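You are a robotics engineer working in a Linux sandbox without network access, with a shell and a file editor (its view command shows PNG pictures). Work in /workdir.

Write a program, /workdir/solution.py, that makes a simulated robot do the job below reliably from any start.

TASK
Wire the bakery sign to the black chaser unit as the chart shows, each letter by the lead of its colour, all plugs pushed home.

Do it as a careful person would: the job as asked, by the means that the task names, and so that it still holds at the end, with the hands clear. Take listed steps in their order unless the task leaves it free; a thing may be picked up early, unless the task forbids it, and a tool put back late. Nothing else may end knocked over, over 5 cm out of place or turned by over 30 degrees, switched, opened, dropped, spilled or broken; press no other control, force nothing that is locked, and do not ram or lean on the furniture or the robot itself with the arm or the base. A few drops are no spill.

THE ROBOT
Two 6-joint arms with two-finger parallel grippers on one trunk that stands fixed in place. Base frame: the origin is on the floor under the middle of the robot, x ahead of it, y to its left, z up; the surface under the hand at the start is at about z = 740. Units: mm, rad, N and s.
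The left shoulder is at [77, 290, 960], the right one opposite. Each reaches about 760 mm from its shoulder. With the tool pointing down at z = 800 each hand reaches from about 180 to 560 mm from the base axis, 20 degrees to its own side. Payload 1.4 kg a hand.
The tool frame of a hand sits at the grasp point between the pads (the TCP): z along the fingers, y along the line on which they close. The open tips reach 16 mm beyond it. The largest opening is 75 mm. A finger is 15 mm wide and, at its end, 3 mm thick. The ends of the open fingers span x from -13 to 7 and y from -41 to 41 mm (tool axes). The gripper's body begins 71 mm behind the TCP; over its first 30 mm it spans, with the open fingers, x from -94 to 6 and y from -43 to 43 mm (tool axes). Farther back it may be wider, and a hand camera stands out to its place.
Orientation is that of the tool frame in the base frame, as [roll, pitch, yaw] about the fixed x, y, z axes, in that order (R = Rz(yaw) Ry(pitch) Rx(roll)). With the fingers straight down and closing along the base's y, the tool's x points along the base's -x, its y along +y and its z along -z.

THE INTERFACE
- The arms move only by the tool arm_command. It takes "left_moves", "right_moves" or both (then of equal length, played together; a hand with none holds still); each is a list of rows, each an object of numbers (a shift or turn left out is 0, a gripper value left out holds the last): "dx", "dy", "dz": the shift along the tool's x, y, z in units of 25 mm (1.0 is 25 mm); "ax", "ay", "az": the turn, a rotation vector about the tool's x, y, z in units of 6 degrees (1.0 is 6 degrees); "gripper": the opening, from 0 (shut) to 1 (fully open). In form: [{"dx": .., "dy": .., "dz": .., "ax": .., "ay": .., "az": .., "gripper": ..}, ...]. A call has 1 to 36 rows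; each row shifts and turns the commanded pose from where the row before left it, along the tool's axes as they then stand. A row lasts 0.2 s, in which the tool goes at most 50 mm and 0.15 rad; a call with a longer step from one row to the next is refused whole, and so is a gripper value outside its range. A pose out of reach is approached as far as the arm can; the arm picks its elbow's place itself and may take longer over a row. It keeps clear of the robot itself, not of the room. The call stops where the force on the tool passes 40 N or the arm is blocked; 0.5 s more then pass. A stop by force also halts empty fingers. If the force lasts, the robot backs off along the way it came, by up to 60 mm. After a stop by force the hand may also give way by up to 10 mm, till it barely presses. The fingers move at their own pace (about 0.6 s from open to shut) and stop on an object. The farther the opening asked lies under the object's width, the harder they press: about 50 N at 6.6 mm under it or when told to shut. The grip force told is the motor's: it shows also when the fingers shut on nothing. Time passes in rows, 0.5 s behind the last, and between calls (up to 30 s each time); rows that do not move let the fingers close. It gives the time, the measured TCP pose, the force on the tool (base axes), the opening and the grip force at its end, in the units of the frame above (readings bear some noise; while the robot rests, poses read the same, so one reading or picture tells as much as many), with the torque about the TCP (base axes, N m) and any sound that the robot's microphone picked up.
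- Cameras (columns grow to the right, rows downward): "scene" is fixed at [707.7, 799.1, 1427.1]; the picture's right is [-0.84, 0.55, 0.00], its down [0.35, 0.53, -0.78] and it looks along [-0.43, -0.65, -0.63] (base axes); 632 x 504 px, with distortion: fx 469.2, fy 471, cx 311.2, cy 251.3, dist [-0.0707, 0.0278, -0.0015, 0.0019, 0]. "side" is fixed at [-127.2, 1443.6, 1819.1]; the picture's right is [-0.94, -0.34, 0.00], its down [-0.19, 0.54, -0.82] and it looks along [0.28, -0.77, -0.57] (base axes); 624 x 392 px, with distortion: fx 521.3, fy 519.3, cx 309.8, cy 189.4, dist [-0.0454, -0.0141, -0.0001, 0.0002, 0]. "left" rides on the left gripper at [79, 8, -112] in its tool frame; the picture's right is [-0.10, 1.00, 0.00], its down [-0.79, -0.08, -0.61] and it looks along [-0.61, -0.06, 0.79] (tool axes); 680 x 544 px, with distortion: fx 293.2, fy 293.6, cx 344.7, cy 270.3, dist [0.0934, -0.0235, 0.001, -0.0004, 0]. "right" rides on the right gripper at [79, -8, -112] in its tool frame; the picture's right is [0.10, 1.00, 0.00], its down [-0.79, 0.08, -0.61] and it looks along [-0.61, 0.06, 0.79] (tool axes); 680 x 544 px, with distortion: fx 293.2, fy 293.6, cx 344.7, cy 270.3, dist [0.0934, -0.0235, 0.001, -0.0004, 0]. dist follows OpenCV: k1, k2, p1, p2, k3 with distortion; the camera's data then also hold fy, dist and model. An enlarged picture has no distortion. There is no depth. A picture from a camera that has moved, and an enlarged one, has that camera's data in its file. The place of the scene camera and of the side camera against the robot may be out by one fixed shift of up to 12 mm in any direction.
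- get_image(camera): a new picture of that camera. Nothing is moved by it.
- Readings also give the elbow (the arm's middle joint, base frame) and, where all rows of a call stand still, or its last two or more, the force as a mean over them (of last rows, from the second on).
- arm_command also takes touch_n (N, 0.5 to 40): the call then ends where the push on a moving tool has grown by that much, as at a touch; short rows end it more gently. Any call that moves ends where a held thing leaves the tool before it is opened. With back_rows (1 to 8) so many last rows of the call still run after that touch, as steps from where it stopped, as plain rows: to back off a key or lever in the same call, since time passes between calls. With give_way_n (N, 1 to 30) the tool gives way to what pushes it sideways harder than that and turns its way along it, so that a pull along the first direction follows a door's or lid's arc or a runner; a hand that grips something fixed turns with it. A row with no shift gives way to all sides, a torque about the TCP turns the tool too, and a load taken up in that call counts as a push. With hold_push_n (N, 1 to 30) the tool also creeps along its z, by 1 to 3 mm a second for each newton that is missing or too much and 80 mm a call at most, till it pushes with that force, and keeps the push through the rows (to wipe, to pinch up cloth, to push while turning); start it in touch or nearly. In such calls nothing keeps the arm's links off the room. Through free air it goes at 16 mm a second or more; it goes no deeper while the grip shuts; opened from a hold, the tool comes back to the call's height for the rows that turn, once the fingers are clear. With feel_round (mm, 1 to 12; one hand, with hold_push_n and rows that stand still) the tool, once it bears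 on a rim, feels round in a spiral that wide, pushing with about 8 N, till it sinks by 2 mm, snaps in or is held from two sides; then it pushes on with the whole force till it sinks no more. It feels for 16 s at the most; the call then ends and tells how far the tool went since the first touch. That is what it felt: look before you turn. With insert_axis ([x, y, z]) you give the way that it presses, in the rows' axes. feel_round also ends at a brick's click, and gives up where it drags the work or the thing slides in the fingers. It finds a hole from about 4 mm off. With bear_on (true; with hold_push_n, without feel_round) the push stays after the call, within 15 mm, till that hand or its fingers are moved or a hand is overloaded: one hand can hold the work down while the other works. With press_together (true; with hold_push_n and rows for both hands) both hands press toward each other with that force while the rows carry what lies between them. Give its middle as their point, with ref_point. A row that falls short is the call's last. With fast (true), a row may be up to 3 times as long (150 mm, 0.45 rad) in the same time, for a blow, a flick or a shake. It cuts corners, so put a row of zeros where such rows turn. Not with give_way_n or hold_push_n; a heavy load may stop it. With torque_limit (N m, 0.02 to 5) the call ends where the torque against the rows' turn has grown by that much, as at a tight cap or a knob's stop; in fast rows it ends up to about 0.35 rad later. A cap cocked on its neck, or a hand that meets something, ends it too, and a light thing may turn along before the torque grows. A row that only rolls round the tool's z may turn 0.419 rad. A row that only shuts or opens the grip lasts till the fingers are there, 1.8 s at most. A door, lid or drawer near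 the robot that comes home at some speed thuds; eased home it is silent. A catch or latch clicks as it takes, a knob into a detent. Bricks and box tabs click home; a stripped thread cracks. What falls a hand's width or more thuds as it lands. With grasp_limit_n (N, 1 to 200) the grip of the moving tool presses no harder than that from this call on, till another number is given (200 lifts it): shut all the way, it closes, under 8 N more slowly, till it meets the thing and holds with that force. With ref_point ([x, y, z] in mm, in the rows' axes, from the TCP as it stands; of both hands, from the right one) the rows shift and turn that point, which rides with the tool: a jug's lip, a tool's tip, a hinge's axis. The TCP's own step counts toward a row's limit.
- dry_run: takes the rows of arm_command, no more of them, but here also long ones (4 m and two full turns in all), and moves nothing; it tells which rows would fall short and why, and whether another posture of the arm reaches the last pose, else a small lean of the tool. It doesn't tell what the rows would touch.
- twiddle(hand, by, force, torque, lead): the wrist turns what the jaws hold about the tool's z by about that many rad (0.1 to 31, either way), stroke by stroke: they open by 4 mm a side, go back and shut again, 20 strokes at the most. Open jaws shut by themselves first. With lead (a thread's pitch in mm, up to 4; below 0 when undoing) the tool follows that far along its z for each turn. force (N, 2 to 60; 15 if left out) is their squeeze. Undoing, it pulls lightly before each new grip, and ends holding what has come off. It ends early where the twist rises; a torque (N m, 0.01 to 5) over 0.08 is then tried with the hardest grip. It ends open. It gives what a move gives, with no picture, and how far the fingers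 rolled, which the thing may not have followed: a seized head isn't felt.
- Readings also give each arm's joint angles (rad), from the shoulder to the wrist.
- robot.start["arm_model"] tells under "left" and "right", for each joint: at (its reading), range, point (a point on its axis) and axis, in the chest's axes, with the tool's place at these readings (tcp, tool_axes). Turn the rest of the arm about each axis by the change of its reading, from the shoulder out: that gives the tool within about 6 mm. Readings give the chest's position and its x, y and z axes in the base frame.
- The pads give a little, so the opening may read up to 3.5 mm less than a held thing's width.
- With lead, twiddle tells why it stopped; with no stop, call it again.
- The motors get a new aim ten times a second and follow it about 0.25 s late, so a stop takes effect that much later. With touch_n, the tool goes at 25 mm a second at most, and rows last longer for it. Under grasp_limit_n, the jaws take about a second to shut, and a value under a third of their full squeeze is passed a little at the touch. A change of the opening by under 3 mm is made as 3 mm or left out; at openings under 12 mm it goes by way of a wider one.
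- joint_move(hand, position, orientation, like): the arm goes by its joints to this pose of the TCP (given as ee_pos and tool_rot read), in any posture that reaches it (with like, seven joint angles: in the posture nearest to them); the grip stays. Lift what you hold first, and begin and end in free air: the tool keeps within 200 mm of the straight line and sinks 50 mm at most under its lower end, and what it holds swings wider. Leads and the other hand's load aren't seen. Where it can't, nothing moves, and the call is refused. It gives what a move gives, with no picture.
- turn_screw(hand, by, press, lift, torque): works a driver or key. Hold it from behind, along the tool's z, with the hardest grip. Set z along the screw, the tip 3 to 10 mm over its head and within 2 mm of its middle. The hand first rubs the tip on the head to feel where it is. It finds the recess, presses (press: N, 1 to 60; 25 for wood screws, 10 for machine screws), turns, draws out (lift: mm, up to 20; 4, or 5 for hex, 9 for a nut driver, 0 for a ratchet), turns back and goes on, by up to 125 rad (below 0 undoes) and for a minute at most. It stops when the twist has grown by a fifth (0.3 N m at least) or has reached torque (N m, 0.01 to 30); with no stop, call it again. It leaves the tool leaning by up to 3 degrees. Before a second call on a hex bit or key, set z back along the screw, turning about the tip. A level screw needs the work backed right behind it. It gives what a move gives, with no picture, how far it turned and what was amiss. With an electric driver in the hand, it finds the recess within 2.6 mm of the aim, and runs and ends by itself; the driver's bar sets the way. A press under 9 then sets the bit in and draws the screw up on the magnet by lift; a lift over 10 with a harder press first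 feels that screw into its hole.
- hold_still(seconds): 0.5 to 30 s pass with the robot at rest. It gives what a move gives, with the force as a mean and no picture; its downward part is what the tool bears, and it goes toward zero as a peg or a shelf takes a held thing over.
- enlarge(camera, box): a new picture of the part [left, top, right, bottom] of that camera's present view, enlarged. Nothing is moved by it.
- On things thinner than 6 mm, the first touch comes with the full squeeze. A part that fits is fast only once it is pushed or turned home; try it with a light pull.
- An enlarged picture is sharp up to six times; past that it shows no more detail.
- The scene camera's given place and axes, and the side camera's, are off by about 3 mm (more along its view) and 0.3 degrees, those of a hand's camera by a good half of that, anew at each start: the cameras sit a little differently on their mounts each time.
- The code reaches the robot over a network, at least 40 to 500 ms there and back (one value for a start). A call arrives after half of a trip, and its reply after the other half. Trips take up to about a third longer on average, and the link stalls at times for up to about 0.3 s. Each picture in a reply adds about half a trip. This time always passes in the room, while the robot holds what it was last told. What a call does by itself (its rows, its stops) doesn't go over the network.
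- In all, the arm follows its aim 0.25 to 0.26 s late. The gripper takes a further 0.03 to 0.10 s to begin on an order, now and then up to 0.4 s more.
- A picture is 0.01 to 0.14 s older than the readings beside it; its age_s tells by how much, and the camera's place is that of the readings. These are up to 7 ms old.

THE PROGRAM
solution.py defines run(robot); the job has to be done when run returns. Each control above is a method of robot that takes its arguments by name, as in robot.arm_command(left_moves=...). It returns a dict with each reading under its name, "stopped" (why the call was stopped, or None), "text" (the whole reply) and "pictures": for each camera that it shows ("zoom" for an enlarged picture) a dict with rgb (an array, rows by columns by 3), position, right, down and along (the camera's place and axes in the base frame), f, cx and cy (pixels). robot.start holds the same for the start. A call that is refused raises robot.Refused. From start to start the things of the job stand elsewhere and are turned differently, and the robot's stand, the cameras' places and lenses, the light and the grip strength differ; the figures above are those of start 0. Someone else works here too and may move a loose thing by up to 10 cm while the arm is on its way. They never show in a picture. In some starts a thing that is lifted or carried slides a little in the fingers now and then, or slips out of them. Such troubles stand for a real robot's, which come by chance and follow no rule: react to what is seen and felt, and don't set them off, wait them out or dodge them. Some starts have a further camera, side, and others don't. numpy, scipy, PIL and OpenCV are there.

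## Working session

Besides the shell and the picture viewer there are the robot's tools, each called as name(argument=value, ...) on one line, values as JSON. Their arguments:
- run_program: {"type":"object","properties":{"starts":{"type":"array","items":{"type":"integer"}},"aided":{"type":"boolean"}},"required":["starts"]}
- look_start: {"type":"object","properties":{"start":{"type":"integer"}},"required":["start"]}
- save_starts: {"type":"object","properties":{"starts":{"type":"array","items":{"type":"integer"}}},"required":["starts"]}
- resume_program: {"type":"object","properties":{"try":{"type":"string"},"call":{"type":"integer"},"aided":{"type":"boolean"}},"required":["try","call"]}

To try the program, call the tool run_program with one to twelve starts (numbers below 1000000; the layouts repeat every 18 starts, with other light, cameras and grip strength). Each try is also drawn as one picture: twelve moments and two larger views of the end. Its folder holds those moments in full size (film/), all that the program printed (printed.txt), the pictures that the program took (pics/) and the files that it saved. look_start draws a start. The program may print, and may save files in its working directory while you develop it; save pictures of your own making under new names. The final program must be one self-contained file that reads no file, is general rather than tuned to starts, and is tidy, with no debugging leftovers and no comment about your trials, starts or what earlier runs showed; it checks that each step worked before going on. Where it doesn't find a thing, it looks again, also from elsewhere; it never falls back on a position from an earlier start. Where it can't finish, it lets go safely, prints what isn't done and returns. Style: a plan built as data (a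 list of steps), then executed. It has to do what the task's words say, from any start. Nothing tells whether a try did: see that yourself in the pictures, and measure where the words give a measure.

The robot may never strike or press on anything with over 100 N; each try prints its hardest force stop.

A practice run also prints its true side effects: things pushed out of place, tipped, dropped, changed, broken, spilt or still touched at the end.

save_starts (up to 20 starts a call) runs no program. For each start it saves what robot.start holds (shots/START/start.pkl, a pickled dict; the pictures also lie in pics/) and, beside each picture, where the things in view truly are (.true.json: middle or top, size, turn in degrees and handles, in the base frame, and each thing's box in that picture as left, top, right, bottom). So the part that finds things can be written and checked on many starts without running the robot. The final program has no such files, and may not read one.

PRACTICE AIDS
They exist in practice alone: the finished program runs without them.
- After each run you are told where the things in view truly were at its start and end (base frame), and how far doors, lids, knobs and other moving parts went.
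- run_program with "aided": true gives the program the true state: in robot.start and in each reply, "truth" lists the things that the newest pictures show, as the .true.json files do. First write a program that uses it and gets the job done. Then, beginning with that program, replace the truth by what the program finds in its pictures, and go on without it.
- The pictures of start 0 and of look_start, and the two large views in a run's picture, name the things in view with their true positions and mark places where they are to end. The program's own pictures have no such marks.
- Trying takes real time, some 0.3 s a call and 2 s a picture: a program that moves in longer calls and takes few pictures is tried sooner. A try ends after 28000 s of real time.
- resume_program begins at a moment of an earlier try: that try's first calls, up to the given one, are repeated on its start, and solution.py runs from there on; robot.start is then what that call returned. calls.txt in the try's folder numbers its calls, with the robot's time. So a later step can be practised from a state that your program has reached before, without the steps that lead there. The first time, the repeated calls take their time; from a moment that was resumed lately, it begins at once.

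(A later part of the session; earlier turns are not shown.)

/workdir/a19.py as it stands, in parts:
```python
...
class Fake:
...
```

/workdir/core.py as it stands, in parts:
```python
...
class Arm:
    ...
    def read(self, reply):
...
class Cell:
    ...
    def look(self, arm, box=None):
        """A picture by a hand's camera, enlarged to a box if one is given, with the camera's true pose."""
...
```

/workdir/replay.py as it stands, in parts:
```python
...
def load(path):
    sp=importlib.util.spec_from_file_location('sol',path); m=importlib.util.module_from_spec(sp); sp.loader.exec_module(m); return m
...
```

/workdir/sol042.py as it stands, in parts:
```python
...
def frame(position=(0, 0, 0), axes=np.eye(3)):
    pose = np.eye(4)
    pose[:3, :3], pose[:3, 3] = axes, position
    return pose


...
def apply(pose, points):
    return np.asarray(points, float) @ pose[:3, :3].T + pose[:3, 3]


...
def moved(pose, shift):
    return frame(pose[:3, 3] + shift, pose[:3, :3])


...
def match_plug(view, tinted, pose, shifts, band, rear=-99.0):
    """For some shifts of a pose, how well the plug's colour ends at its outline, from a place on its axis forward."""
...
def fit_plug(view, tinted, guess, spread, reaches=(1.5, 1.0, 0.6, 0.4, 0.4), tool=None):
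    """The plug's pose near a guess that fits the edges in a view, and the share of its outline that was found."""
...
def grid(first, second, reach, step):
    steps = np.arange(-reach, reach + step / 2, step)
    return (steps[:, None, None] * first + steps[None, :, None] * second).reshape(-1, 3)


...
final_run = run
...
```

```bash
cd /workdir && grep -h "close look" runs/03[6-9]*/log.txt runs/04*/log.txt | sed -E 's/\[ */[/g' | awk '{gsub(/[\[\]]/,""); printf "%s %s %s\n", $10, $4, $6}' | sort -n | awk '{printf "%s/%s/%s  ", $1,$2,$3} END{print ""}' | fold -w 200
```

```text
-30.4/1.00/1.00  -30.2/1.00/0.99  -30.2/1.00/0.99  -30.1/1.00/0.97  -30.1/1.00/0.97  -30.1/1.00/0.99  -30.1/1.00/1.00  -30./1.00/0.97  -30./1.00/0.97  -30./1.00/0.97  -30./1.00/0.98  -30./1.00/0.99  -
30./1.00/0.99  -30./1.00/1.00  -30./1.00/1.00  -30./1.00/1.00  -30./1.00/1.00  -29.9/0.98/0.64  -29.9/1.00/0.86  -29.9/1.00/0.94  -29.9/1.00/0.94  -29.9/1.00/0.97  -29.9/1.00/0.97  -29.9/1.00/0.98  -2
9.9/1.00/0.99  -29.9/1.00/0.99  -29.9/1.00/0.99  -29.9/1.00/0.99  -29.9/1.00/0.99  -29.9/1.00/1.00  -29.9/1.00/1.00  -29.9/1.00/1.00  -29.9/1.00/1.00  -29.9/1.00/1.00  -29.9/1.00/1.00  -29.8/0.99/0.98
  -29.8/1.00/0.84  -29.8/1.00/0.89  -29.8/1.00/0.92  -29.8/1.00/0.92  -29.8/1.00/0.94  -29.8/1.00/0.95  -29.8/1.00/0.96  -29.8/1.00/0.97  -29.8/1.00/0.98  -29.8/1.00/0.99  -29.8/1.00/0.99  -29.8/1.00/
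0.99  -29.8/1.00/0.99  -29.8/1.00/1.00  -29.8/1.00/1.00  -29.8/1.00/1.00  -29.8/1.00/1.00  -29.8/1.00/1.00  -29.7/0.50/0.40  -29.7/0.54/0.31  -29.7/0.58/0.16  -29.7/0.60/0.23  -29.7/0.61/0.22  -29.7/0
.99/0.99  -29.7/0.99/0.99  -29.7/1.00/0.84  -29.7/1.00/0.87  -29.7/1.00/0.88  -29.7/1.00/0.88  -29.7/1.00/0.91  -29.7/1.00/0.91  -29.7/1.00/0.93  -29.7/1.00/0.93  -29.7/1.00/0.94  -29.7/1.00/0.95  -29
.7/1.00/0.97  -29.7/1.00/0.97  -29.7/1.00/0.99  -29.7/1.00/0.99  -29.7/1.00/0.99  -29.7/1.00/0.99  -29.7/1.00/0.99  -29.7/1.00/0.99  -29.7/1.00/1.00  -29.7/1.00/1.00  -29.7/1.00/1.00  -29.7/1.00/1.00 
 -29.7/1.00/1.00  -29.7/1.00/1.00  -29.7/1.00/1.00  -29.6/0.51/0.23  -29.6/0.54/0.26  -29.6/0.54/0.33  -29.6/0.56/0.23  -29.6/0.57/0.18  -29.6/0.57/0.24  -29.6/0.58/0.24  -29.6/0.58/0.24  -29.6/0.59/0
.32  -29.6/0.59/0.33  -29.6/0.59/0.34  -29.6/0.59/0.37  -29.6/0.59/0.39  -29.6/0.59/0.39  -29.6/0.59/0.44  -29.6/0.59/0.46  -29.6/0.60/0.16  -29.6/0.60/0.21  -29.6/0.60/0.28  -29.6/0.60/0.30  -29.6/0.
60/0.30  -29.6/0.60/0.37  -29.6/0.61/0.21  -29.6/0.61/0.32  -29.6/0.61/0.49  -29.6/0.62/0.38  -29.6/0.64/0.28  -29.6/0.84/0.87  -29.6/0.85/0.79  -29.6/0.89/0.61  -29.6/0.92/0.93  -29.6/0.93/0.99  -29.
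6/0.95/0.80  -29.6/0.95/0.88  -29.6/0.96/0.44  -29.6/0.96/0.97  -29.6/0.99/0.94  -29.6/1.00/0.77  -29.6/1.00/0.83  -29.6/1.00/0.85  -29.6/1.00/0.87  -29.6/1.00/0.88  -29.6/1.00/0.88  -29.6/1.00/0.89  
-29.6/1.00/0.89  -29.6/1.00/0.90  -29.6/1.00/0.90  -29.6/1.00/0.92  -29.6/1.00/0.92  -29.6/1.00/0.93  -29.6/1.00/0.93  -29.6/1.00/0.93  -29.6/1.00/0.93  -29.6/1.00/0.93  -29.6/1.00/0.93  -29.6/1.00/0.
93  -29.6/1.00/0.94  -29.6/1.00/0.94  -29.6/1.00/0.95  -29.6/1.00/0.95  -29.6/1.00/0.95  -29.6/1.00/0.95  -29.6/1.00/0.95  -29.6/1.00/0.95  -29.6/1.00/0.96  -29.6/1.00/0.96  -29.6/1.00/0.97  -29.6/1.0
0/0.97  -29.6/1.00/0.97  -29.6/1.00/0.97  -29.6/1.00/0.97  -29.6/1.00/0.97  -29.6/1.00/0.98  -29.6/1.00/0.98  -29.6/1.00/0.98  -29.6/1.00/0.98  -29.6/1.00/0.99  -29.6/1.00/0.99  -29.6/1.00/0.99  -29.6
/1.00/0.99  -29.6/1.00/0.99  -29.6/1.00/1.00  -29.6/1.00/1.00  -29.6/1.00/1.00  -29.6/1.00/1.00  -29.6/1.00/1.00  -29.6/1.00/1.00  -29.6/1.00/1.00  -29.5/0.72/0.78  -29.5/0.85/0.77  -29.5/0.93/0.85  -
29.5/0.94/0.96  -29.5/0.94/1.00  -29.5/0.95/0.91  -29.5/0.96/0.80  -29.5/0.97/0.86  -29.5/0.97/0.92  -29.5/0.99/0.99  -29.5/0.99/0.99  -29.5/1.00/0.77  -29.5/1.00/0.84  -29.5/1.00/0.85  -29.5/1.00/0.8
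6  -29.5/1.00/0.87  -29.5/1.00/0.89  -29.5/1.00/0.89  -29.5/1.00/0.90  -29.5/1.00/0.91  -29.5/1.00/0.91  -29.5/1.00/0.91  -29.5/1.00/0.92  -29.5/1.00/0.92  -29.5/1.00/0.92  -29.5/1.00/0.93  -29.5/1.00
/0.93  -29.5/1.00/0.94  -29.5/1.00/0.94  -29.5/1.00/0.94  -29.5/1.00/0.94  -29.5/1.00/0.94  -29.5/1.00/0.94  -29.5/1.00/0.94  -29.5/1.00/0.95  -29.5/1.00/0.95  -29.5/1.00/0.95  -29.5/1.00/0.95  -29.5/
1.00/0.96  -29.5/1.00/0.96  -29.5/1.00/0.97  -29.5/1.00/0.97  -29.5/1.00/0.97  -29.5/1.00/0.98  -29.5/1.00/0.98  -29.5/1.00/0.98  -29.5/1.00/0.98  -29.5/1.00/0.99  -29.5/1.00/0.99  -29.5/1.00/0.99  -2
9.5/1.00/0.99  -29.5/1.00/0.99  -29.5/1.00/0.99  -29.5/1.00/0.99  -29.5/1.00/0.99  -29.5/1.00/1.00  -29.5/1.00/1.00  -29.5/1.00/1.00  -29.5/1.00/1.00  -29.5/1.00/1.00  -29.5/1.00/1.00  -29.5/1.00/1.00
  -29.5/1.00/1.00  -29.5/1.00/1.00  -29.4/0.78/0.90  -29.4/0.83/0.80  -29.4/0.95/0.84  -29.4/0.95/0.84  -29.4/0.95/0.84  -29.4/0.95/0.84  -29.4/0.95/0.95  -29.4/0.96/0.96  -29.4/0.97/0.95  -29.4/0.97/
0.95  -29.4/0.97/0.95  -29.4/0.97/0.95  -29.4/0.99/0.99  -29.4/0.99/0.99  -29.4/1.00/0.80  -29.4/1.00/0.82  -29.4/1.00/0.87  -29.4/1.00/0.87  -29.4/1.00/0.89  -29.4/1.00/0.90  -29.4/1.00/0.90  -29.4/1
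.00/0.91  -29.4/1.00/0.92  -29.4/1.00/0.93  -29.4/1.00/0.93  -29.4/1.00/0.93  -29.4/1.00/0.93  -29.4/1.00/0.94  -29.4/1.00/0.94  -29.4/1.00/0.95  -29.4/1.00/0.96  -29.4/1.00/0.96  -29.4/1.00/0.96  -29
.4/1.00/0.96  -29.4/1.00/0.96  -29.4/1.00/0.96  -29.4/1.00/0.97  -29.4/1.00/0.97  -29.4/1.00/0.97  -29.4/1.00/0.97  -29.4/1.00/0.97  -29.4/1.00/0.98  -29.4/1.00/0.98  -29.4/1.00/0.99  -29.4/1.00/0.99 
 -29.4/1.00/0.99  -29.4/1.00/0.99  -29.4/1.00/0.99  -29.4/1.00/1.00  -29.4/1.00/1.00  -29.4/1.00/1.00  -29.4/1.00/1.00  -29.4/1.00/1.00  -29.4/1.00/1.00  -29.4/1.00/1.00  -29.4/1.00/1.00  -29.3/0.87/0
.94  -29.3/0.91/0.65  -29.3/0.94/0.96  -29.3/0.94/0.97  -29.3/0.94/0.99  -29.3/0.95/0.85  -29.3/0.95/0.98  -29.3/0.96/0.98  -29.3/0.98/0.89  -29.3/0.98/0.92  -29.3/0.98/0.99  -29.3/0.99/0.85  -29.3/0.
99/0.89  -29.3/0.99/0.97  -29.3/0.99/1.00  -29.3/1.00/0.79  -29.3/1.00/0.88  -29.3/1.00/0.89  -29.3/1.00/0.91  -29.3/1.00/0.91  -29.3/1.00/0.92  -29.3/1.00/0.92  -29.3/1.00/0.93  -29.3/1.00/0.93  -29.
3/1.00/0.93  -29.3/1.00/0.93  -29.3/1.00/0.93  -29.3/1.00/0.95  -29.3/1.00/0.96  -29.3/1.00/0.96  -29.3/1.00/0.96  -29.3/1.00/0.97  -29.3/1.00/0.98  -29.3/1.00/0.98  -29.3/1.00/0.98  -29.3/1.00/0.99  
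-29.3/1.00/0.99  -29.3/1.00/1.00  -29.3/1.00/1.00  -29.3/1.00/1.00  -29.2/0.89/0.86  -29.2/0.90/0.87  -29.2/0.92/0.83  -29.2/0.94/0.91  -29.2/0.94/0.97  -29.2/0.97/0.86  -29.2/0.97/0.87  -29.2/0.98/0.
88  -29.2/0.99/0.92  -29.2/1.00/0.75  -29.2/1.00/0.89  -29.2/1.00/0.92  -29.2/1.00/0.92  -29.2/1.00/0.92  -29.2/1.00/0.92  -29.2/1.00/0.93  -29.2/1.00/0.94  -29.2/1.00/0.94  -29.2/1.00/0.94  -29.2/1.0
0/0.95  -29.2/1.00/0.95  -29.2/1.00/0.95  -29.2/1.00/0.96  -29.2/1.00/0.96  -29.2/1.00/0.96  -29.2/1.00/0.97  -29.2/1.00/0.98  -29.2/1.00/0.98  -29.2/1.00/0.98  -29.2/1.00/0.98  -29.2/1.00/0.99  -29.2
/1.00/0.99  -29.2/1.00/0.99  -29.2/1.00/0.99  -29.2/1.00/1.00  -29.2/1.00/1.00  -29.1/0.96/0.84  -29.1/0.96/0.87  -29.1/0.97/0.82  -29.1/0.98/0.89  -29.1/0.98/0.92  -29.1/0.98/0.96  -29.1/0.98/0.99  -
29.1/0.99/0.85  -29.1/0.99/0.94  -29.1/1.00/0.88  -29.1/1.00/0.92  -29.1/1.00/0.93  -29.1/1.00/0.93  -29.1/1.00/0.95  -29.1/1.00/0.95  -29.1/1.00/0.97  -29.1/1.00/0.97  -29.1/1.00/0.99  -29.1/1.00/0.9
9  -29.1/1.00/1.00  -29.1/1.00/1.00  -29./0.95/0.89  -29./1.00/0.81  -29./1.00/0.93  -29./1.00/0.94  -29./1.00/0.99  -28.9/0.54/0.87  -28.9/0.54/0.87  -28.9/0.54/0.87  -28.9/0.54/0.87  -28.9/0.56/0.84
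  -28.9/0.56/0.84  -28.9/0.56/0.84  -28.9/0.56/0.84  -28.9/0.85/0.86  -28.9/0.85/0.86  -28.9/0.85/0.86  -28.9/0.85/0.86  -28.9/0.96/0.96  -28.9/0.99/0.84  -28.9/1.00/0.81  -28.9/1.00/0.86  -28.9/1.00/
0.98  -28.8/0.96/0.91  -28.8/0.97/0.97  -28.8/0.97/1.00  -28.8/0.99/0.88  -28.8/1.00/0.85  -28.8/1.00/0.97  -28.8/1.00/1.00  -28.7/1.00/0.87  -28.7/1.00/0.99  -28.6/0.96/0.97  -28.6/0.98/1.00  -28.5/1
.00/1.00  -28.4/0.88/0.95  -28.4/0.89/1.00  -28.3/0.95/0.98  -28.1/0.97/1.00  -27.9/0.98/1.00  -27.8/0.87/1.00  -27.8/0.93/1.00  -27.7/0.96/1.00  -27.6/1.00/1.00  -27.5/1.00/0.98  -27.3/0.98/1.00  -27
.3/0.98/1.00  -27.1/1.00/0.82  -27./1.00/0.97  -26.7/0.87/1.00  -26.6/0.93/0.98  -26.5/0.93/1.00  -26.5/0.94/0.99  -26.5/1.00/0.93  -26.3/0.91/1.00  -26.3/0.95/0.97  -26.3/1.00/0.89  -25.8/1.00/0.83  
-25.4/1.00/0.94  -25.2/0.93/0.97  -25./0.94/1.00  -24.3/0.93/0.95  
```

```bash
cd /workdir && for d in runs/03[3-9]* runs/04*; do n=$(grep -c "stopped" $d/log.txt); [ "$n" != 0 ] && [ $d != runs/042_start204 ] && { echo "== $d $n"; grep -A3 "stopped" $d/log.txt | cut -c1-110 | head -14; }; done; ls sol0*.py | tail
```

```text
== runs/033_start14 10
 762    [stopped: stopped in row 10 (left hand): the arm was blocked (arm near the robot's body); the commande
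 762    [left hand out of reach, approached as far as the arm can: row 10 (row 10: the arm would meet the robo
 763 close look 1.00 q 0.53 rig [-105.6   29.6  -29.6] h 103 moved [ 1.9  1.5 -0. ]
 764    [left hand out of reach, approached as far as the arm can: row 2 (row 2: the arm would meet the robot'
--
 780    [stopped: stopped in row 1 (left hand): the arm was blocked (arm near the robot's body); the commanded
 781    [left hand out of reach, approached as far as the arm can: row 1 (row 1: the arm would meet the robot'
 782    [left hand out of reach, approached as far as the arm can: row 1 (row 1: the arm would meet the robot'
 783    [left hand out of reach, approached as far as the arm can: row 1 (row 1: the arm would meet the robot'
--
 796    [stopped: stopped in row 3 (left hand): the arm was blocked (hand on the robot's body); the commanded 
 797    [stopped: stopped in row 2 (left hand): the arm was blocked (hand on the robot's body); the commanded 
 798    [left hand out of reach, approached as far as the arm can: row 1 (row 1: the arm would meet the robot'
 799    [left hand out of reach, approached as far as the arm can: row 1 (row 1: the arm would meet the robot'
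== runs/033_start2 1
 187    [stopped: stopped in row 7 (right hand): the force on the tool passed its limit at 40 N (the readings 
 193 survey left blue [('0.93', 'rig [164.5 -43.1 -29.6] h -1')] [array([ -2., -24.,  12.]), array([153., -47.
 193 shift left Take(way=1, tilt=30, roll=-15, back=12, opening=22) to rig [117.5 -62.8 -29.6] h -1
 195 close look 0.62 q 0.29 rig [171.2 -43.7 -29.5] h -174 moved [ 6.7 -0.5  0.1]
== runs/033_start6 1
 380    [stopped: stopped in row 5 (left hand): the arm was blocked; the commanded pose is now the measured on
 380 face: landed [3.3 7.2 1.8] light 3.7 pressed -1.8 [-1.8  6.8 -0.6] [-0.2 -0.2 -0.2]
 383 peck [ 0. -1.] landed [ 1.1 -0.7] gain 11.5 [9.7 2.2 1.1]
 384    [heard: snap]
== runs/033_start9 8
 555    [stopped: stopped in row 8 (right hand): the force on the tool passed its limit at 41 N (the readings 
 556    [stopped: stopped in row 13 (right hand): the force on the tool passed its limit at 41 N (the readings
 557    [stopped: stopped in row 13 (right hand): the force on the tool passed its limit at 44 N (the readings
 558 shut 0.00 off [16.   7.2 38. ]
 559 TROUBLE the fingers did not close on the plug
 561 survey right white [('0.96', 'rig [ 150.6 -264.   -29.6] h -55'), ('0.56', 'rig [ 183.5 -292.5  -29.6] h 
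--
 581    [stopped: stopped in row 1 (right hand): the arm was blocked (hand on something outside); the commande
 581 shut 19.80 off [24.5  6.3 41.1]
 584    [stopped: stopped in row 9 (right hand): the arm was blocked (hand on something outside); the commande
 585    [stopped: stopped in row 15 (right hand): the arm was blocked (hand on something outside); the command
 586    [stopped: stopped in row 15 (right hand): the arm was blocked (hand on something outside); the command
 587 shut 0.00 off [20.   6.1 39.4]
 588 TROUBLE the fingers did not close on the plug
== runs/035_start1 2
 265    [stopped: stopped in row 2 (right hand): the held thing left the tool; the commanded pose is now the m
 265 shut 0.00 off [-0.6  0.  -1. ]
 270 shut 0.70 off [1.  1.6 0.6]
 271 TROUBLE the fingers did not close on the plug
--
 344    [stopped: stopped in row 2 (left hand): the force on the tool passed its limit at 40 N (the readings a
 345 face: last 1.0 light 2.8 pressed 3.8 [ 5.9 -1.7] [ 3.8  4.9 -4.4] [0.1 2.4 9.7]
 348 peck [0. 2.] landed [-0.4 -1. ] gain 2.3 [ 6.1 -1.6 -0.7]
 349    shove 13: depth 4.5 [ 7.3  0.  -0.2] 12.00
== runs/035_start10 2
 307    [stopped: stopped in row 4 (left hand): the force on the tool passed its limit at 40 N (the readings a
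 307    [heard: snap]
 307    shove 13: depth 9.5 [10.2 -0.3  0.3] 12.00
 310 ===== plug the red lead into letter A t=549
--
 379    [stopped: stopped in row 10 (right hand): the force on the tool passed its limit at 40 N (the readings
 379    [heard: snap]
 379    shove 17: depth 8.9 [10.   1.   1.6] 12.00
 382 ===== plug the green lead into letter B t=681
== runs/035_start4 3
 264    [stopped: stopped in row 11 (right hand): the force on the tool passed its limit at 40 N (the readings
 264    shove 21: depth 5.5 [ 6.5 -1.3  3.4] 12.20
 265    [stopped: stopped in row 14 (right hand): the force on the tool passed its limit at 40 N (the readings
 265    shove 22: depth 5.3 [ 6.3 -1.3  3.5] 12.20
 266    [stopped: stopped in row 13 (right hand): the force on the tool passed its limit at 40 N (the readings
 266    shove 23: depth 5.2 [ 6.1 -1.3  3.2] 12.20
 270 in hand 0.23 c [-15.7  -1.8  11.8] g -55.0 tip [-34.6  -1.8  25. ] guess c [-7.5  0.  17.7] g -67.7
 272 insert right sign spin 0
== runs/035_start5 1
 264    [stopped: stopped in row 4 (right hand): the held thing left the tool; the commanded pose is now the m
 264 TROUBLE the plug has left the fingers
 268 survey right white [('0.89', 'rig [ 162.3 -209.7  -29.6] h -60')] [array([  2., -63.,  12.]), array([ 166
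 269 close look 0.92 q 0.98 rig [ 162.2 -208.1  -29.4] h -63 moved [-0.1  1.6  0.2]
== runs/036_start13 3
 428    [stopped: stopped in row 5 (left hand): the arm was blocked; the commanded pose is now the measured on
 428 face: last -2.5 light -1.8 pressed -10.3 [ 7.6 -2.6] [-10.3   8.7  -5.4] [ 0.3  0.  -0.6]
 431 peck [0.  0.5] landed [ 0.4 -2.5] gain -0.2 [-0.3  4.4 -2.2]
 434 peck [0.  0.8] landed [1.2 3.8] gain -0.0 [-0.1  3.3  5.1]
--
 589    [stopped: stopped in row 5 (left hand): the arm was blocked; the commanded pose is now the measured on
 589 face: last -4.4 light -3.6 pressed -11.6 [ 5.7 -2.6] [-11.6   6.8  -6.2] [ 0.4  0.4 -0.4]
 592 peck [0. 1.] landed [0.9 0.4] gain -0.1 [-2.   1.3  1. ]
 595    [stopped: stopped in row 6 (left hand): the arm was blocked; the commanded pose is now the measured on
 595 peck [-0.5  1.8] landed [-0.7  2.4] gain 0.2 [-1.7 -1.5  2.6]
 598 peck [-0.8  0.2] landed [-1.7  2.2] gain 1.4 [-0.5 -1.5  3.8]
 599    shove 13: depth 3.6 [ 0.  -0.   3.1] 11.90
== runs/036_start16 8
 648    [stopped: stopped in row 5 (right hand): the arm was blocked; the commanded pose is now the measured o
 648 face: last -14.3 light -14.2 pressed -25.1 [14.8 -6.5] [-25.1  27.5 -12.7] [-1.4  1.5  0.1]
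 651 in hand 0.41 c [-8.  -0.6 16.6] g -72.4 tip [-29.9  -0.6  23.6] guess c [-7.  0. 14.] g -68.3
 653 insert right sign spin 0
--
 664    [stopped: stopped in row 5 (right hand): the force on the tool passed its limit at 40 N (the readings 
 664    shove 13: depth -10.4 [-16.9  16.1   2.2] 12.00
 665    [stopped: stopped in row 13 (right hand): the force on the tool passed its limit at 40 N (the readings
 665    shove 16: depth -13.0 [-19.6  24.5   6.7] 12.00
 668 peck [0. 1.] landed [1.  5.2] gain 6.1 [ 1.2  3.9 11.4]
 669    [stopped: stopped in row 6 (right hand): the force on the tool passed its limit at 40 N (the readings 
 669    shove 13: depth -8.7 [-15.3   7.4   6.4] 12.00
 670    [stopped: stopped in row 14 (right hand): the force on the tool passed its limit at 40 N (the readings
 670    shove 16: depth -8.1 [-14.6  14.8  11.6] 12.00
== runs/036_start19 2
 535    [stopped: stopped in row 19 (left hand): the arm was blocked; the commanded pose is now the measured o
 535    shove 21: depth 4.4 [10.  -0.3  0.9] 11.90
 536    [stopped: stopped in row 16 (left hand): the arm was blocked; the commanded pose is now the measured o
 536    [heard: snap]
 536    shove 22: depth 7.4 [13.1 -1.   0.9] 11.90
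 539 ===== plug the orange lead into output 6 t=1095
== runs/037_start20 5
 668    [stopped: stopped in row 27 (left hand): the arm was blocked; the commanded pose is now the measured o
 668    shove 22: depth 10.6 [10.7  1.5  1.4] 11.90
 669    [stopped: stopped in row 15 (left hand): the force on the tool passed its limit at 40 N (the readings 
 669    shove 23: depth 10.6 [10.6  1.4  0.9] 11.90
 672 ===== plug the green lead into output 1 t=1377
 675 standing chaser green 0 marks 7 0.94 out -0.5 [0.  1.5]
--
 846    [stopped: stopped in row 5 (left hand): the force on the tool passed its limit at 40 N (the readings a
 846    [heard: snap]
 846    shove 13: depth 8.9 [10.5  0.6  1.4] 11.90
 851 survey left green [('0.98', 'rig [ 37.3 144.5 -29.6] h -75')] [array([-2., 98., 13.]), array([ 37., 143.,
--
1029    [stopped: stopped in row 19 (right hand): the force on the tool passed its limit at 40 N (the readings
1029    shove 22: depth 11.1 [10.1 -1.  -0. ] 11.90
== runs/037_start3 3
 572    [stopped: stopped in row 5 (right hand): the arm was blocked; the commanded pose is now the measured o
 572 face: last -2.9 light -2.0 pressed -7.5 [ 7.2 -2. ] [-7.5  6.1 -5.2] [ 0.6  0.7 -0.2]
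 575 peck [0.  0.8] landed [0.4 2.2] gain 2.0 [ 1.7 -2.   4. ]
 576    shove 13: depth 4.1 [ 2.1 -0.7  3.2] 12.00
--
 658    [stopped: stopped in row 20 (left hand): the force on the tool passed its limit at 40 N (the readings 
 658    shove 22: depth 9.8 [11.5  1.4  0.4] 12.00
 659    [stopped: stopped in row 18 (left hand): the force on the tool passed its limit at 40 N (the readings 
 659    shove 23: depth 9.7 [11.4  1.6  0.5] 12.00
 662 ===== plug the green lead into output 1 t=1175
 665 standing chaser green 0 marks 6 1.00 out -0.0 [0. 0.]
sol037.py
sol038.py
sol042.py
```

```bash
cd /workdir && nproc && cat > dipan.py <<'E'
import sys, replay, numpy as np, pickle
from itertools import product
from scipy.spatial.transform import Rotation
run, sol = sys.argv[1:3]
m = replay.load(sol)
lines = []
def log(*a):
    s = ' '.join(('%.2f' % x if isinstance(x, float) else str(x)) for x in a)
    if s.startswith(('take', 'in hand', 'face', 'insert', 'shift', 'shut')) or s.startswith('peck'): lines.append('%d %s' % (F.i, s))
F = replay.Fake('runs/' + run)
class R: time = 0; truth = None; calls = []
m.REC = R; m.log = log
old = m.resting_plug
def resting(view, tinted, flat, floor):
    X, Y = m.X, m.Y
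    fits = [m.fit_plug(view, tinted, flat, np.array([0.01, 0.03, 0.1, 3, 3, 0.3]))]
    for roll, pitch in product((0, 22, 45, 68), (0, 12, 24, -10, -22)):
        pose = flat @ m.frame(axes=Rotation.from_euler("xy", (roll, -pitch), degrees=True).as_matrix())
        sight = pose[:3, 3] - view.pose[:3, 3]
        pose = m.moved(pose, sight / sight[2] * (floor + m.ROUNDING - m.apply(pose, m.CORNERS * (m.BODY - m.ROUNDING))[:, 2].min()))
        shifts = m.grid(X, Y, 4, 0.8)
        pose = m.moved(pose, shifts[m.match_plug(view, tinted, pose, shifts, 1.0).argmax()])
        fits.append(m.fit_plug(view, tinted, pose, np.array([0.12, 0.08, 0.1, 1, 1, 1]), (2, 1.5, 1, 0.6, 0.4, 0.4)))
    def d(f): return '%.2f dip %.0f z %.1f' % (f[0], -np.degrees(np.arcsin(f[1][2, 0])), f[1][2, 3] - floor)
    res = old(view, tinted, flat, floor)
    lines.append('%d LOOK used %s | flat %s | %s' % (F.i, d(res), d(fits[0]), ' ; '.join(d(f) for f in sorted(fits[1:], key=lambda f: -f[0])[:4])))
    return res
m.resting_plug = resting
try: m.final_run(F)
except replay.End: pass
open('an/%s.txt' % run, 'w').write('\n'.join(lines) + '\n')
E
mkdir -p an; for r in 201 204 211 213 214 215; do (OMP_NUM_THREADS=1 OPENBLAS_NUM_THREADS=1 timeout 560 python3 dipan.py 042_start$r sol042.py > an/$r.out 2>&1 &) ; done; sleep 200; ls -la an; cat an/*.out | head
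```

```text
2
total 100
drwxr-xr-x  2 agent agent  4096 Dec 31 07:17 .
drwxr-xr-x 15 agent agent  4096 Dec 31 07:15 ..
-rw-r--r--  1 agent agent  8249 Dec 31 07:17 042_start201.txt
-rw-r--r--  1 agent agent 11554 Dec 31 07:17 042_start204.txt
-rw-r--r--  1 agent agent  8639 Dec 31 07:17 042_start211.txt
-rw-r--r--  1 agent agent  8160 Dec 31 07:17 042_start213.txt
-rw-r--r--  1 agent agent  9628 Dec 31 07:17 042_start214.txt
-rw-r--r--  1 agent agent  8466 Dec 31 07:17 042_start215.txt
-rw-r--r--  1 agent agent    27 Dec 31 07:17 201.out
-rw-r--r--  1 agent agent   161 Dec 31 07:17 204.out
-rw-r--r--  1 agent agent    27 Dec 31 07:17 211.out
-rw-r--r--  1 agent agent    27 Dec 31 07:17 213.out
-rw-r--r--  1 agent agent    27 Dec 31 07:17 214.out
-rw-r--r--  1 agent agent    27 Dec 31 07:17 215.out
All twelve plugs are home.
plug the orange lead into letter Y: the plug does not go in
plug the orange lead into letter Y: the fingers did not close on the plug
All twelve plugs are home.
All twelve plugs are home.
All twelve plugs are home.
All twelve plugs are home.
All twelve plugs are home.
```

```bash
cd /workdir && cat > dipshow.py <<'E'
import glob,re
for f in sorted(glob.glob('an/*.txt')):
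    L=open(f).read().split('\n'); look=None; out=[]
    for i,l in enumerate(L):
        if 'LOOK' in l: look=l
        if ' insert ' in l and ' sign ' in l:
            face=next(x for x in L[i:] if 'face' in x); hand=[x for x in L[:i] if 'in hand' in x][-1]
            pecks=[]
            for x in L[i+2:]:
                if 'peck' in x: pecks.append(x)
                else: break
            print(f[-7:-4], look[:look.index(';')+45] if ';' in look else look, '|| hand', hand.split()[3], 'face', face.split()[5], 'n', len(pecks), re.search(r'landed (\[.*?\])', pecks[-1]).group(1) if pecks else '')
E
python3 dipshow.py
```

```text
201 90 LOOK used 0.99 dip -1 z 6.9 | flat 0.99 dip -1 z 6.9 | 1.00 dip -1 z 7.0 ; 1.00 dip -1 z 7.4 ; 1.00 dip -1 z 7.4 ; 0.8 || hand 0.70 face -0.4 n 1 [3.3 1.2]
201 156 LOOK used 0.99 dip -1 z 6.6 | flat 0.99 dip -1 z 6.6 | 1.00 dip -0 z 7.6 ; 0.99 dip -1 z 7.0 ; 0.99 dip -1 z 6.6 ; 0.9 || hand 0.64 face 2.0 n 1 [-1.7  0.1]
201 226 LOOK used 0.99 dip -1 z 6.9 | flat 0.99 dip -1 z 6.9 | 0.99 dip -1 z 6.8 ; 0.99 dip -1 z 7.5 ; 0.99 dip -1 z 7.4 ; 0.9 || hand 0.56 face 1.0 n 1 [-1.1 -1.2]
201 295 LOOK used 1.00 dip -1 z 6.1 | flat 1.00 dip -1 z 6.1 | 1.00 dip -1 z 5.8 ; 1.00 dip 9 z 8.2 ; 1.00 dip 10 z 8.8 ; 1.00 || hand 0.63 face 0.9 n 1 [1.4 0.6]
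201 386 LOOK used 0.99 dip -1 z 6.1 | flat 0.99 dip -1 z 6.1 | 1.00 dip 14 z 10.6 ; 0.99 dip -1 z 5.8 ; 0.98 dip 13 z 10.5 ; 0. || hand 0.67 face 1.2 n 1 [0.9 0.9]
201 458 LOOK used 0.99 dip -1 z 6.6 | flat 0.99 dip -1 z 6.6 | 1.00 dip 10 z 9.6 ; 1.00 dip 12 z 9.6 ; 0.99 dip -1 z 7.3 ; 0.9 || hand 0.70 face -0.8 n 1 [-1.1  0.4]
204 91 LOOK used 1.00 dip -1 z 6.7 | flat 1.00 dip -1 z 6.7 | 1.00 dip -1 z 6.9 ; 1.00 dip -1 z 7.4 ; 1.00 dip -1 z 7.5 ; 1.0 || hand 0.63 face 2.5 n 2 [1.7 0.7]
204 162 LOOK used 0.99 dip -0 z 6.6 | flat 0.99 dip -0 z 6.6 | 0.99 dip -0 z 7.1 ; 0.99 dip -0 z 7.7 ; 0.98 dip 13 z 11.3 ; 0. || hand 0.55 face 2.3 n 1 [ 1.5 -0.3]
204 235 LOOK used 0.97 dip -1 z 10.8 | flat 0.75 dip -2 z 9.5 | 0.97 dip -1 z 10.8 ; 0.97 dip -1 z 10.4 ; 0.96 dip -2 z 8.5 ; 0. || hand 0.48 face 2.0 n 2 [2.3 2.2]
204 306 LOOK used 1.00 dip -1 z 6.1 | flat 1.00 dip -1 z 6.1 | 1.00 dip -1 z 5.4 ; 1.00 dip -1 z 6.5 ; 0.98 dip 3 z 7.0 ; 0.98 || hand 0.61 face 0.1 n 1 [0.1 0.3]
204 380 LOOK used 0.97 dip -0 z 5.9 | flat 0.97 dip -0 z 5.9 | 0.97 dip -0 z 5.5 ; 0.96 dip 12 z 9.2 ; 0.94 dip 0 z 6.3 ; 0.93 || hand 0.58 face 1.9 n 1 [-0.5 -0.3]
204 450 LOOK used 1.00 dip 21 z 11.0 | flat 0.53 dip 0 z 6.5 | 1.00 dip 21 z 11.2 ; 1.00 dip 21 z 11.0 ; 1.00 dip 22 z 12.6 ; 0 || hand 0.47 face 8.9 n 14 [0.2 0.5]
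204 450 LOOK used 1.00 dip 21 z 11.0 | flat 0.53 dip 0 z 6.5 | 1.00 dip 21 z 11.2 ; 1.00 dip 21 z 11.0 ; 1.00 dip 22 z 12.6 ; 0 || hand 0.48 face 9.0 n 8 [1.6 6.7]
204 450 LOOK used 1.00 dip 21 z 11.0 | flat 0.53 dip 0 z 6.5 | 1.00 dip 21 z 11.2 ; 1.00 dip 21 z 11.0 ; 1.00 dip 22 z 12.6 ; 0 || hand 0.47 face 9.2 n 10 [-0.3  4.6]
204 693 LOOK used 1.00 dip -1 z 8.7 | flat 0.35 dip -1 z 6.6 | 1.00 dip -1 z 8.7 ; 1.00 dip 0 z 9.7 ; 1.00 dip -0 z 9.0 ; 1.00 || hand 0.72 face 1.2 n 1 [-1.  -1.8]
211 92 LOOK used 0.99 dip -1 z 6.6 | flat 0.99 dip -1 z 6.6 | 0.99 dip -1 z 6.7 ; 0.99 dip -1 z 7.3 ; 0.97 dip -1 z 8.0 ; 0.9 || hand 0.74 face 3.3 n 1 [1.8 0.2]
211 162 LOOK used 0.97 dip -0 z 6.6 | flat 0.97 dip -0 z 6.6 | 1.00 dip 10 z 9.7 ; 0.99 dip -0 z 7.6 ; 0.99 dip -0 z 7.4 ; 0.9 || hand 0.75 face 3.5 n 1 [ 1.7 -0.3]
211 233 LOOK used 0.97 dip -2 z 7.2 | flat 0.97 dip -2 z 7.2 | 0.97 dip -2 z 7.9 ; 0.96 dip -2 z 7.2 ; 0.96 dip -2 z 8.7 ; 0.9 || hand 0.57 face 0.2 n 1 [-2.   1.3]
211 313 LOOK used 1.00 dip -1 z 6.3 | flat 1.00 dip -1 z 6.3 | 1.00 dip -1 z 5.5 ; 1.00 dip -1 z 6.5 ; 1.00 dip 10 z 9.0 ; 0.9 || hand 0.66 face -0.8 n 1 [ 1.5 -0.2]
211 405 LOOK used 1.00 dip -1 z 6.0 | flat 1.00 dip -1 z 6.0 | 1.00 dip -2 z 5.4 ; 0.97 dip 1 z 5.8 ; 0.95 dip 13 z 9.6 ; 0.94 || hand 0.66 face 1.3 n 1 [-1.3 -0.2]
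211 476 LOOK used 0.97 dip -1 z 6.7 | flat 0.97 dip -1 z 6.7 | 0.99 dip -1 z 7.9 ; 0.99 dip -1 z 7.4 ; 0.99 dip -0 z 7.6 ; 0.9 || hand 0.89 face -1.1 n 1 [-2.  -0.2]
213 101 LOOK used 0.99 dip -1 z 6.4 | flat 0.99 dip -1 z 6.4 | 1.00 dip -1 z 5.9 ; 0.96 dip 14 z 9.7 ; 0.96 dip 13 z 10.7 ; 0. || hand 0.68 face 3.3 n 2 [-1.2  0. ]
213 176 LOOK used 0.99 dip -1 z 6.9 | flat 0.99 dip -1 z 6.9 | 1.00 dip -1 z 6.7 ; 1.00 dip 8 z 9.7 ; 1.00 dip -1 z 7.3 ; 0.98 || hand 0.71 face 3.0 n 1 [-0.7 -1.2]
213 250 LOOK used 1.00 dip -0 z 7.9 | flat 0.72 dip -1 z 11.7 | 1.00 dip -0 z 7.9 ; 0.99 dip -0 z 8.2 ; 0.99 dip -0 z 8.8 ; 0.9 || hand 0.30 face 2.6 n 1 [-0.1 -1.9]
213 321 LOOK used 0.97 dip -1 z 6.4 | flat 0.97 dip -1 z 6.4 | 1.00 dip 9 z 10.1 ; 1.00 dip 8 z 9.1 ; 1.00 dip 12 z 10.1 ; 0.9 || hand 0.72 face 1.5 n 1 [-1.2 -0.6]
213 394 LOOK used 1.00 dip -1 z 6.1 | flat 1.00 dip -1 z 6.1 | 1.00 dip -1 z 5.2 ; 1.00 dip -1 z 6.0 ; 0.96 dip 14 z 10.3 ; 0. || hand 0.67 face 3.3 n 1 [ 1.  -0.6]
213 464 LOOK used 1.00 dip -1 z 6.5 | flat 1.00 dip -1 z 6.5 | 0.99 dip -1 z 6.5 ; 0.99 dip -1 z 7.1 ; 0.98 dip 13 z 9.6 ; 0.9 || hand 0.86 face 1.2 n 1 [-0.7  1.1]
214 93 LOOK used 0.99 dip -1 z 6.5 | flat 0.99 dip -1 z 6.5 | 0.99 dip -1 z 6.6 ; 0.99 dip -1 z 7.2 ; 0.98 dip 10 z 9.8 ; 0.9 || hand 0.61 face 0.4 n 2 [-0.8  1.4]
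214 168 LOOK used 1.00 dip -1 z 6.6 | flat 1.00 dip -1 z 6.6 | 1.00 dip 7 z 8.6 ; 1.00 dip 13 z 9.6 ; 1.00 dip 11 z 9.4 ; 0.9 || hand 0.59 face 0.5 n 2 [-1.5  0.9]
214 259 LOOK used 0.94 dip -2 z 6.7 | flat 0.94 dip -2 z 6.7 | 0.95 dip -1 z 9.0 ; 0.95 dip -2 z 7.5 ; 0.95 dip -1 z 9.6 ; 0.9 || hand 0.50 face -0.8 n 3 [-1.7  1. ]
214 334 LOOK used 0.99 dip -1 z 6.2 | flat 0.99 dip -1 z 6.2 | 0.96 dip 7 z 7.7 ; 0.96 dip 2 z 7.0 ; 0.95 dip 3 z 7.0 ; 0.95  || hand 0.68 face 3.1 n 1 [ 1.5 -1.5]
214 438 LOOK used 0.99 dip -1 z 6.0 | flat 0.99 dip -1 z 6.0 | 1.00 dip 9 z 8.6 ; 0.98 dip 11 z 8.8 ; 0.97 dip -2 z 5.3 ; 0.9 || hand 0.59 face 2.5 n 1 [-1.   0.3]
214 509 LOOK used 1.00 dip -1 z 6.5 | flat 1.00 dip -1 z 6.5 | 1.00 dip -1 z 6.4 ; 1.00 dip -0 z 6.7 ; 0.99 dip -1 z 8.0 ; 0.9 || hand 0.88 face 2.2 n 1 [-0.8 -1. ]
215 92 LOOK used 0.99 dip -1 z 6.5 | flat 0.99 dip -1 z 6.5 | 1.00 dip 9 z 9.3 ; 1.00 dip 11 z 9.5 ; 0.99 dip -1 z 7.2 ; 0.9 || hand 0.70 face 1.8 n 1 [ 1.8 -0.1]
215 164 LOOK used 1.00 dip -1 z 6.6 | flat 1.00 dip -1 z 6.6 | 1.00 dip -1 z 6.8 ; 1.00 dip 9 z 8.6 ; 1.00 dip -0 z 7.3 ; 1.00 || hand 0.74 face 3.4 n 1 [ 2.6 -0.4]
215 251 LOOK used 0.99 dip -1 z 6.6 | flat 0.99 dip -1 z 6.6 | 1.00 dip -1 z 6.5 ; 0.97 dip -1 z 7.2 ; 0.95 dip 1 z 7.6 ; 0.90 || hand 0.48 face 2.0 n 2 [-0.8  2.2]
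215 322 LOOK used 1.00 dip -1 z 6.3 | flat 1.00 dip -1 z 6.3 | 1.00 dip -1 z 6.4 ; 1.00 dip 11 z 8.8 ; 0.98 dip 14 z 9.3 ; 0.9 || hand 0.73 face -0.1 n 1 [-1.2  0.5]
215 415 LOOK used 0.99 dip -1 z 5.8 | flat 0.99 dip -1 z 5.8 | 1.00 dip 8 z 8.6 ; 0.99 dip -2 z 5.8 ; 0.99 dip -2 z 5.6 ; 0.9 || hand 0.69 face 5.3 n 1 [-1.1 -1. ]
215 486 LOOK used 0.99 dip -1 z 6.5 | flat 0.99 dip -1 z 6.5 | 0.99 dip -0 z 7.9 ; 0.99 dip -1 z 6.4 ; 0.99 dip -0 z 7.0 ; 0.9 || hand 0.78 face -0.3 n 2 [-1.4  0.4]
```

```bash
cd /workdir && for d in runs/03[5-8]* runs/042*; do echo -n "$(basename $d): "; grep -hE "shut |TROUBLE" $d/log.txt | awk '/shut/{ if ($3<11||$3>14) printf "%s@%s ", $3,$1; else printf ". "} /TROUBLE/{printf "T "}'; echo; done; grep -h TROUBLE runs/03[7-8]*/log.txt runs/042*/log.txt | cut -c6- | sort | uniq -c
```

```text
035_start1: . . . . . 1.70@251 0.00@256 T 0.00@265 0.70@270 T . . . . . . . . 
035_start10: . . . . . . . . . . . . . 
035_start2: . . . . . . . . . . . . . 
035_start4: . . . . . . . . . . . . . 
035_start5: . . . . . T 0.00@247 0.00@252 T 2.90@263 T 3.20@276 . . . . . . . 
035_start8: . . . . . . . . . . . . 
036_start13: . . T 17.60@130 16.20@136 T 16.60@148 0.00@154 T . . . T . . T . . . T . . . T . . T . . 
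036_start16: . . T T . . . . T . . T . . . . . T . . T . . T 0.00@703 0.40@709 T 3.60@720 3.60@726 T 14.90@736 14.30@742 T 16.60@812 . . . . 
036_start17: . . T 17.30@130 . . T . . . . T . . . T . T . . T . T T T . . . . 0.00@709 0.00@715 T 0.00@734 0.00@740 T . . T T T T T T T T T T T T T T T T 
036_start19: . . T . . T . . . . T . . . T . . . T . . . . T . . . T 
037_start20: . . . . . . . . . . T . . T . T T T T 
037_start23: . . . . . . . . . . . . 
037_start3: . . . . . . . . . . . . . 
037_start6: . . . . . . . . . T . T . . . . . 
038_start108: . . . . . . . . . . . T . . 
038_start115: . T . . . . . . . . . . . . . . . 
038_start117: . . . . . . . . . . . . 
038_start119: . . . . . T . T T . . . . . . . . 
038_start120: . . . . . . . . . . . . . 
038_start122: . . . . . . . . . . . . . 
042_start201: . . . . . . . . . . . . . 
042_start204: . . . . . . . . . . . . T 16.70@663 16.30@668 T 16.70@677 . 16.00@698 . 
042_start211: . . . . . . . . . . . . . 
042_start213: . . . . . . . . . . . . 
042_start214: . . . . . . . . . . . . . . 
042_start215: . . . . . . . . . . . . . 
      1 TROUBLE something holds the plug back
      1 TROUBLE the fingers did not close on the plug
      2 TROUBLE the plug does not go in
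      4 TROUBLE the plug does not turn in the fingers
      2 TROUBLE the plug has left the fingers
      5 TROUBLE the plug is not where it was
```

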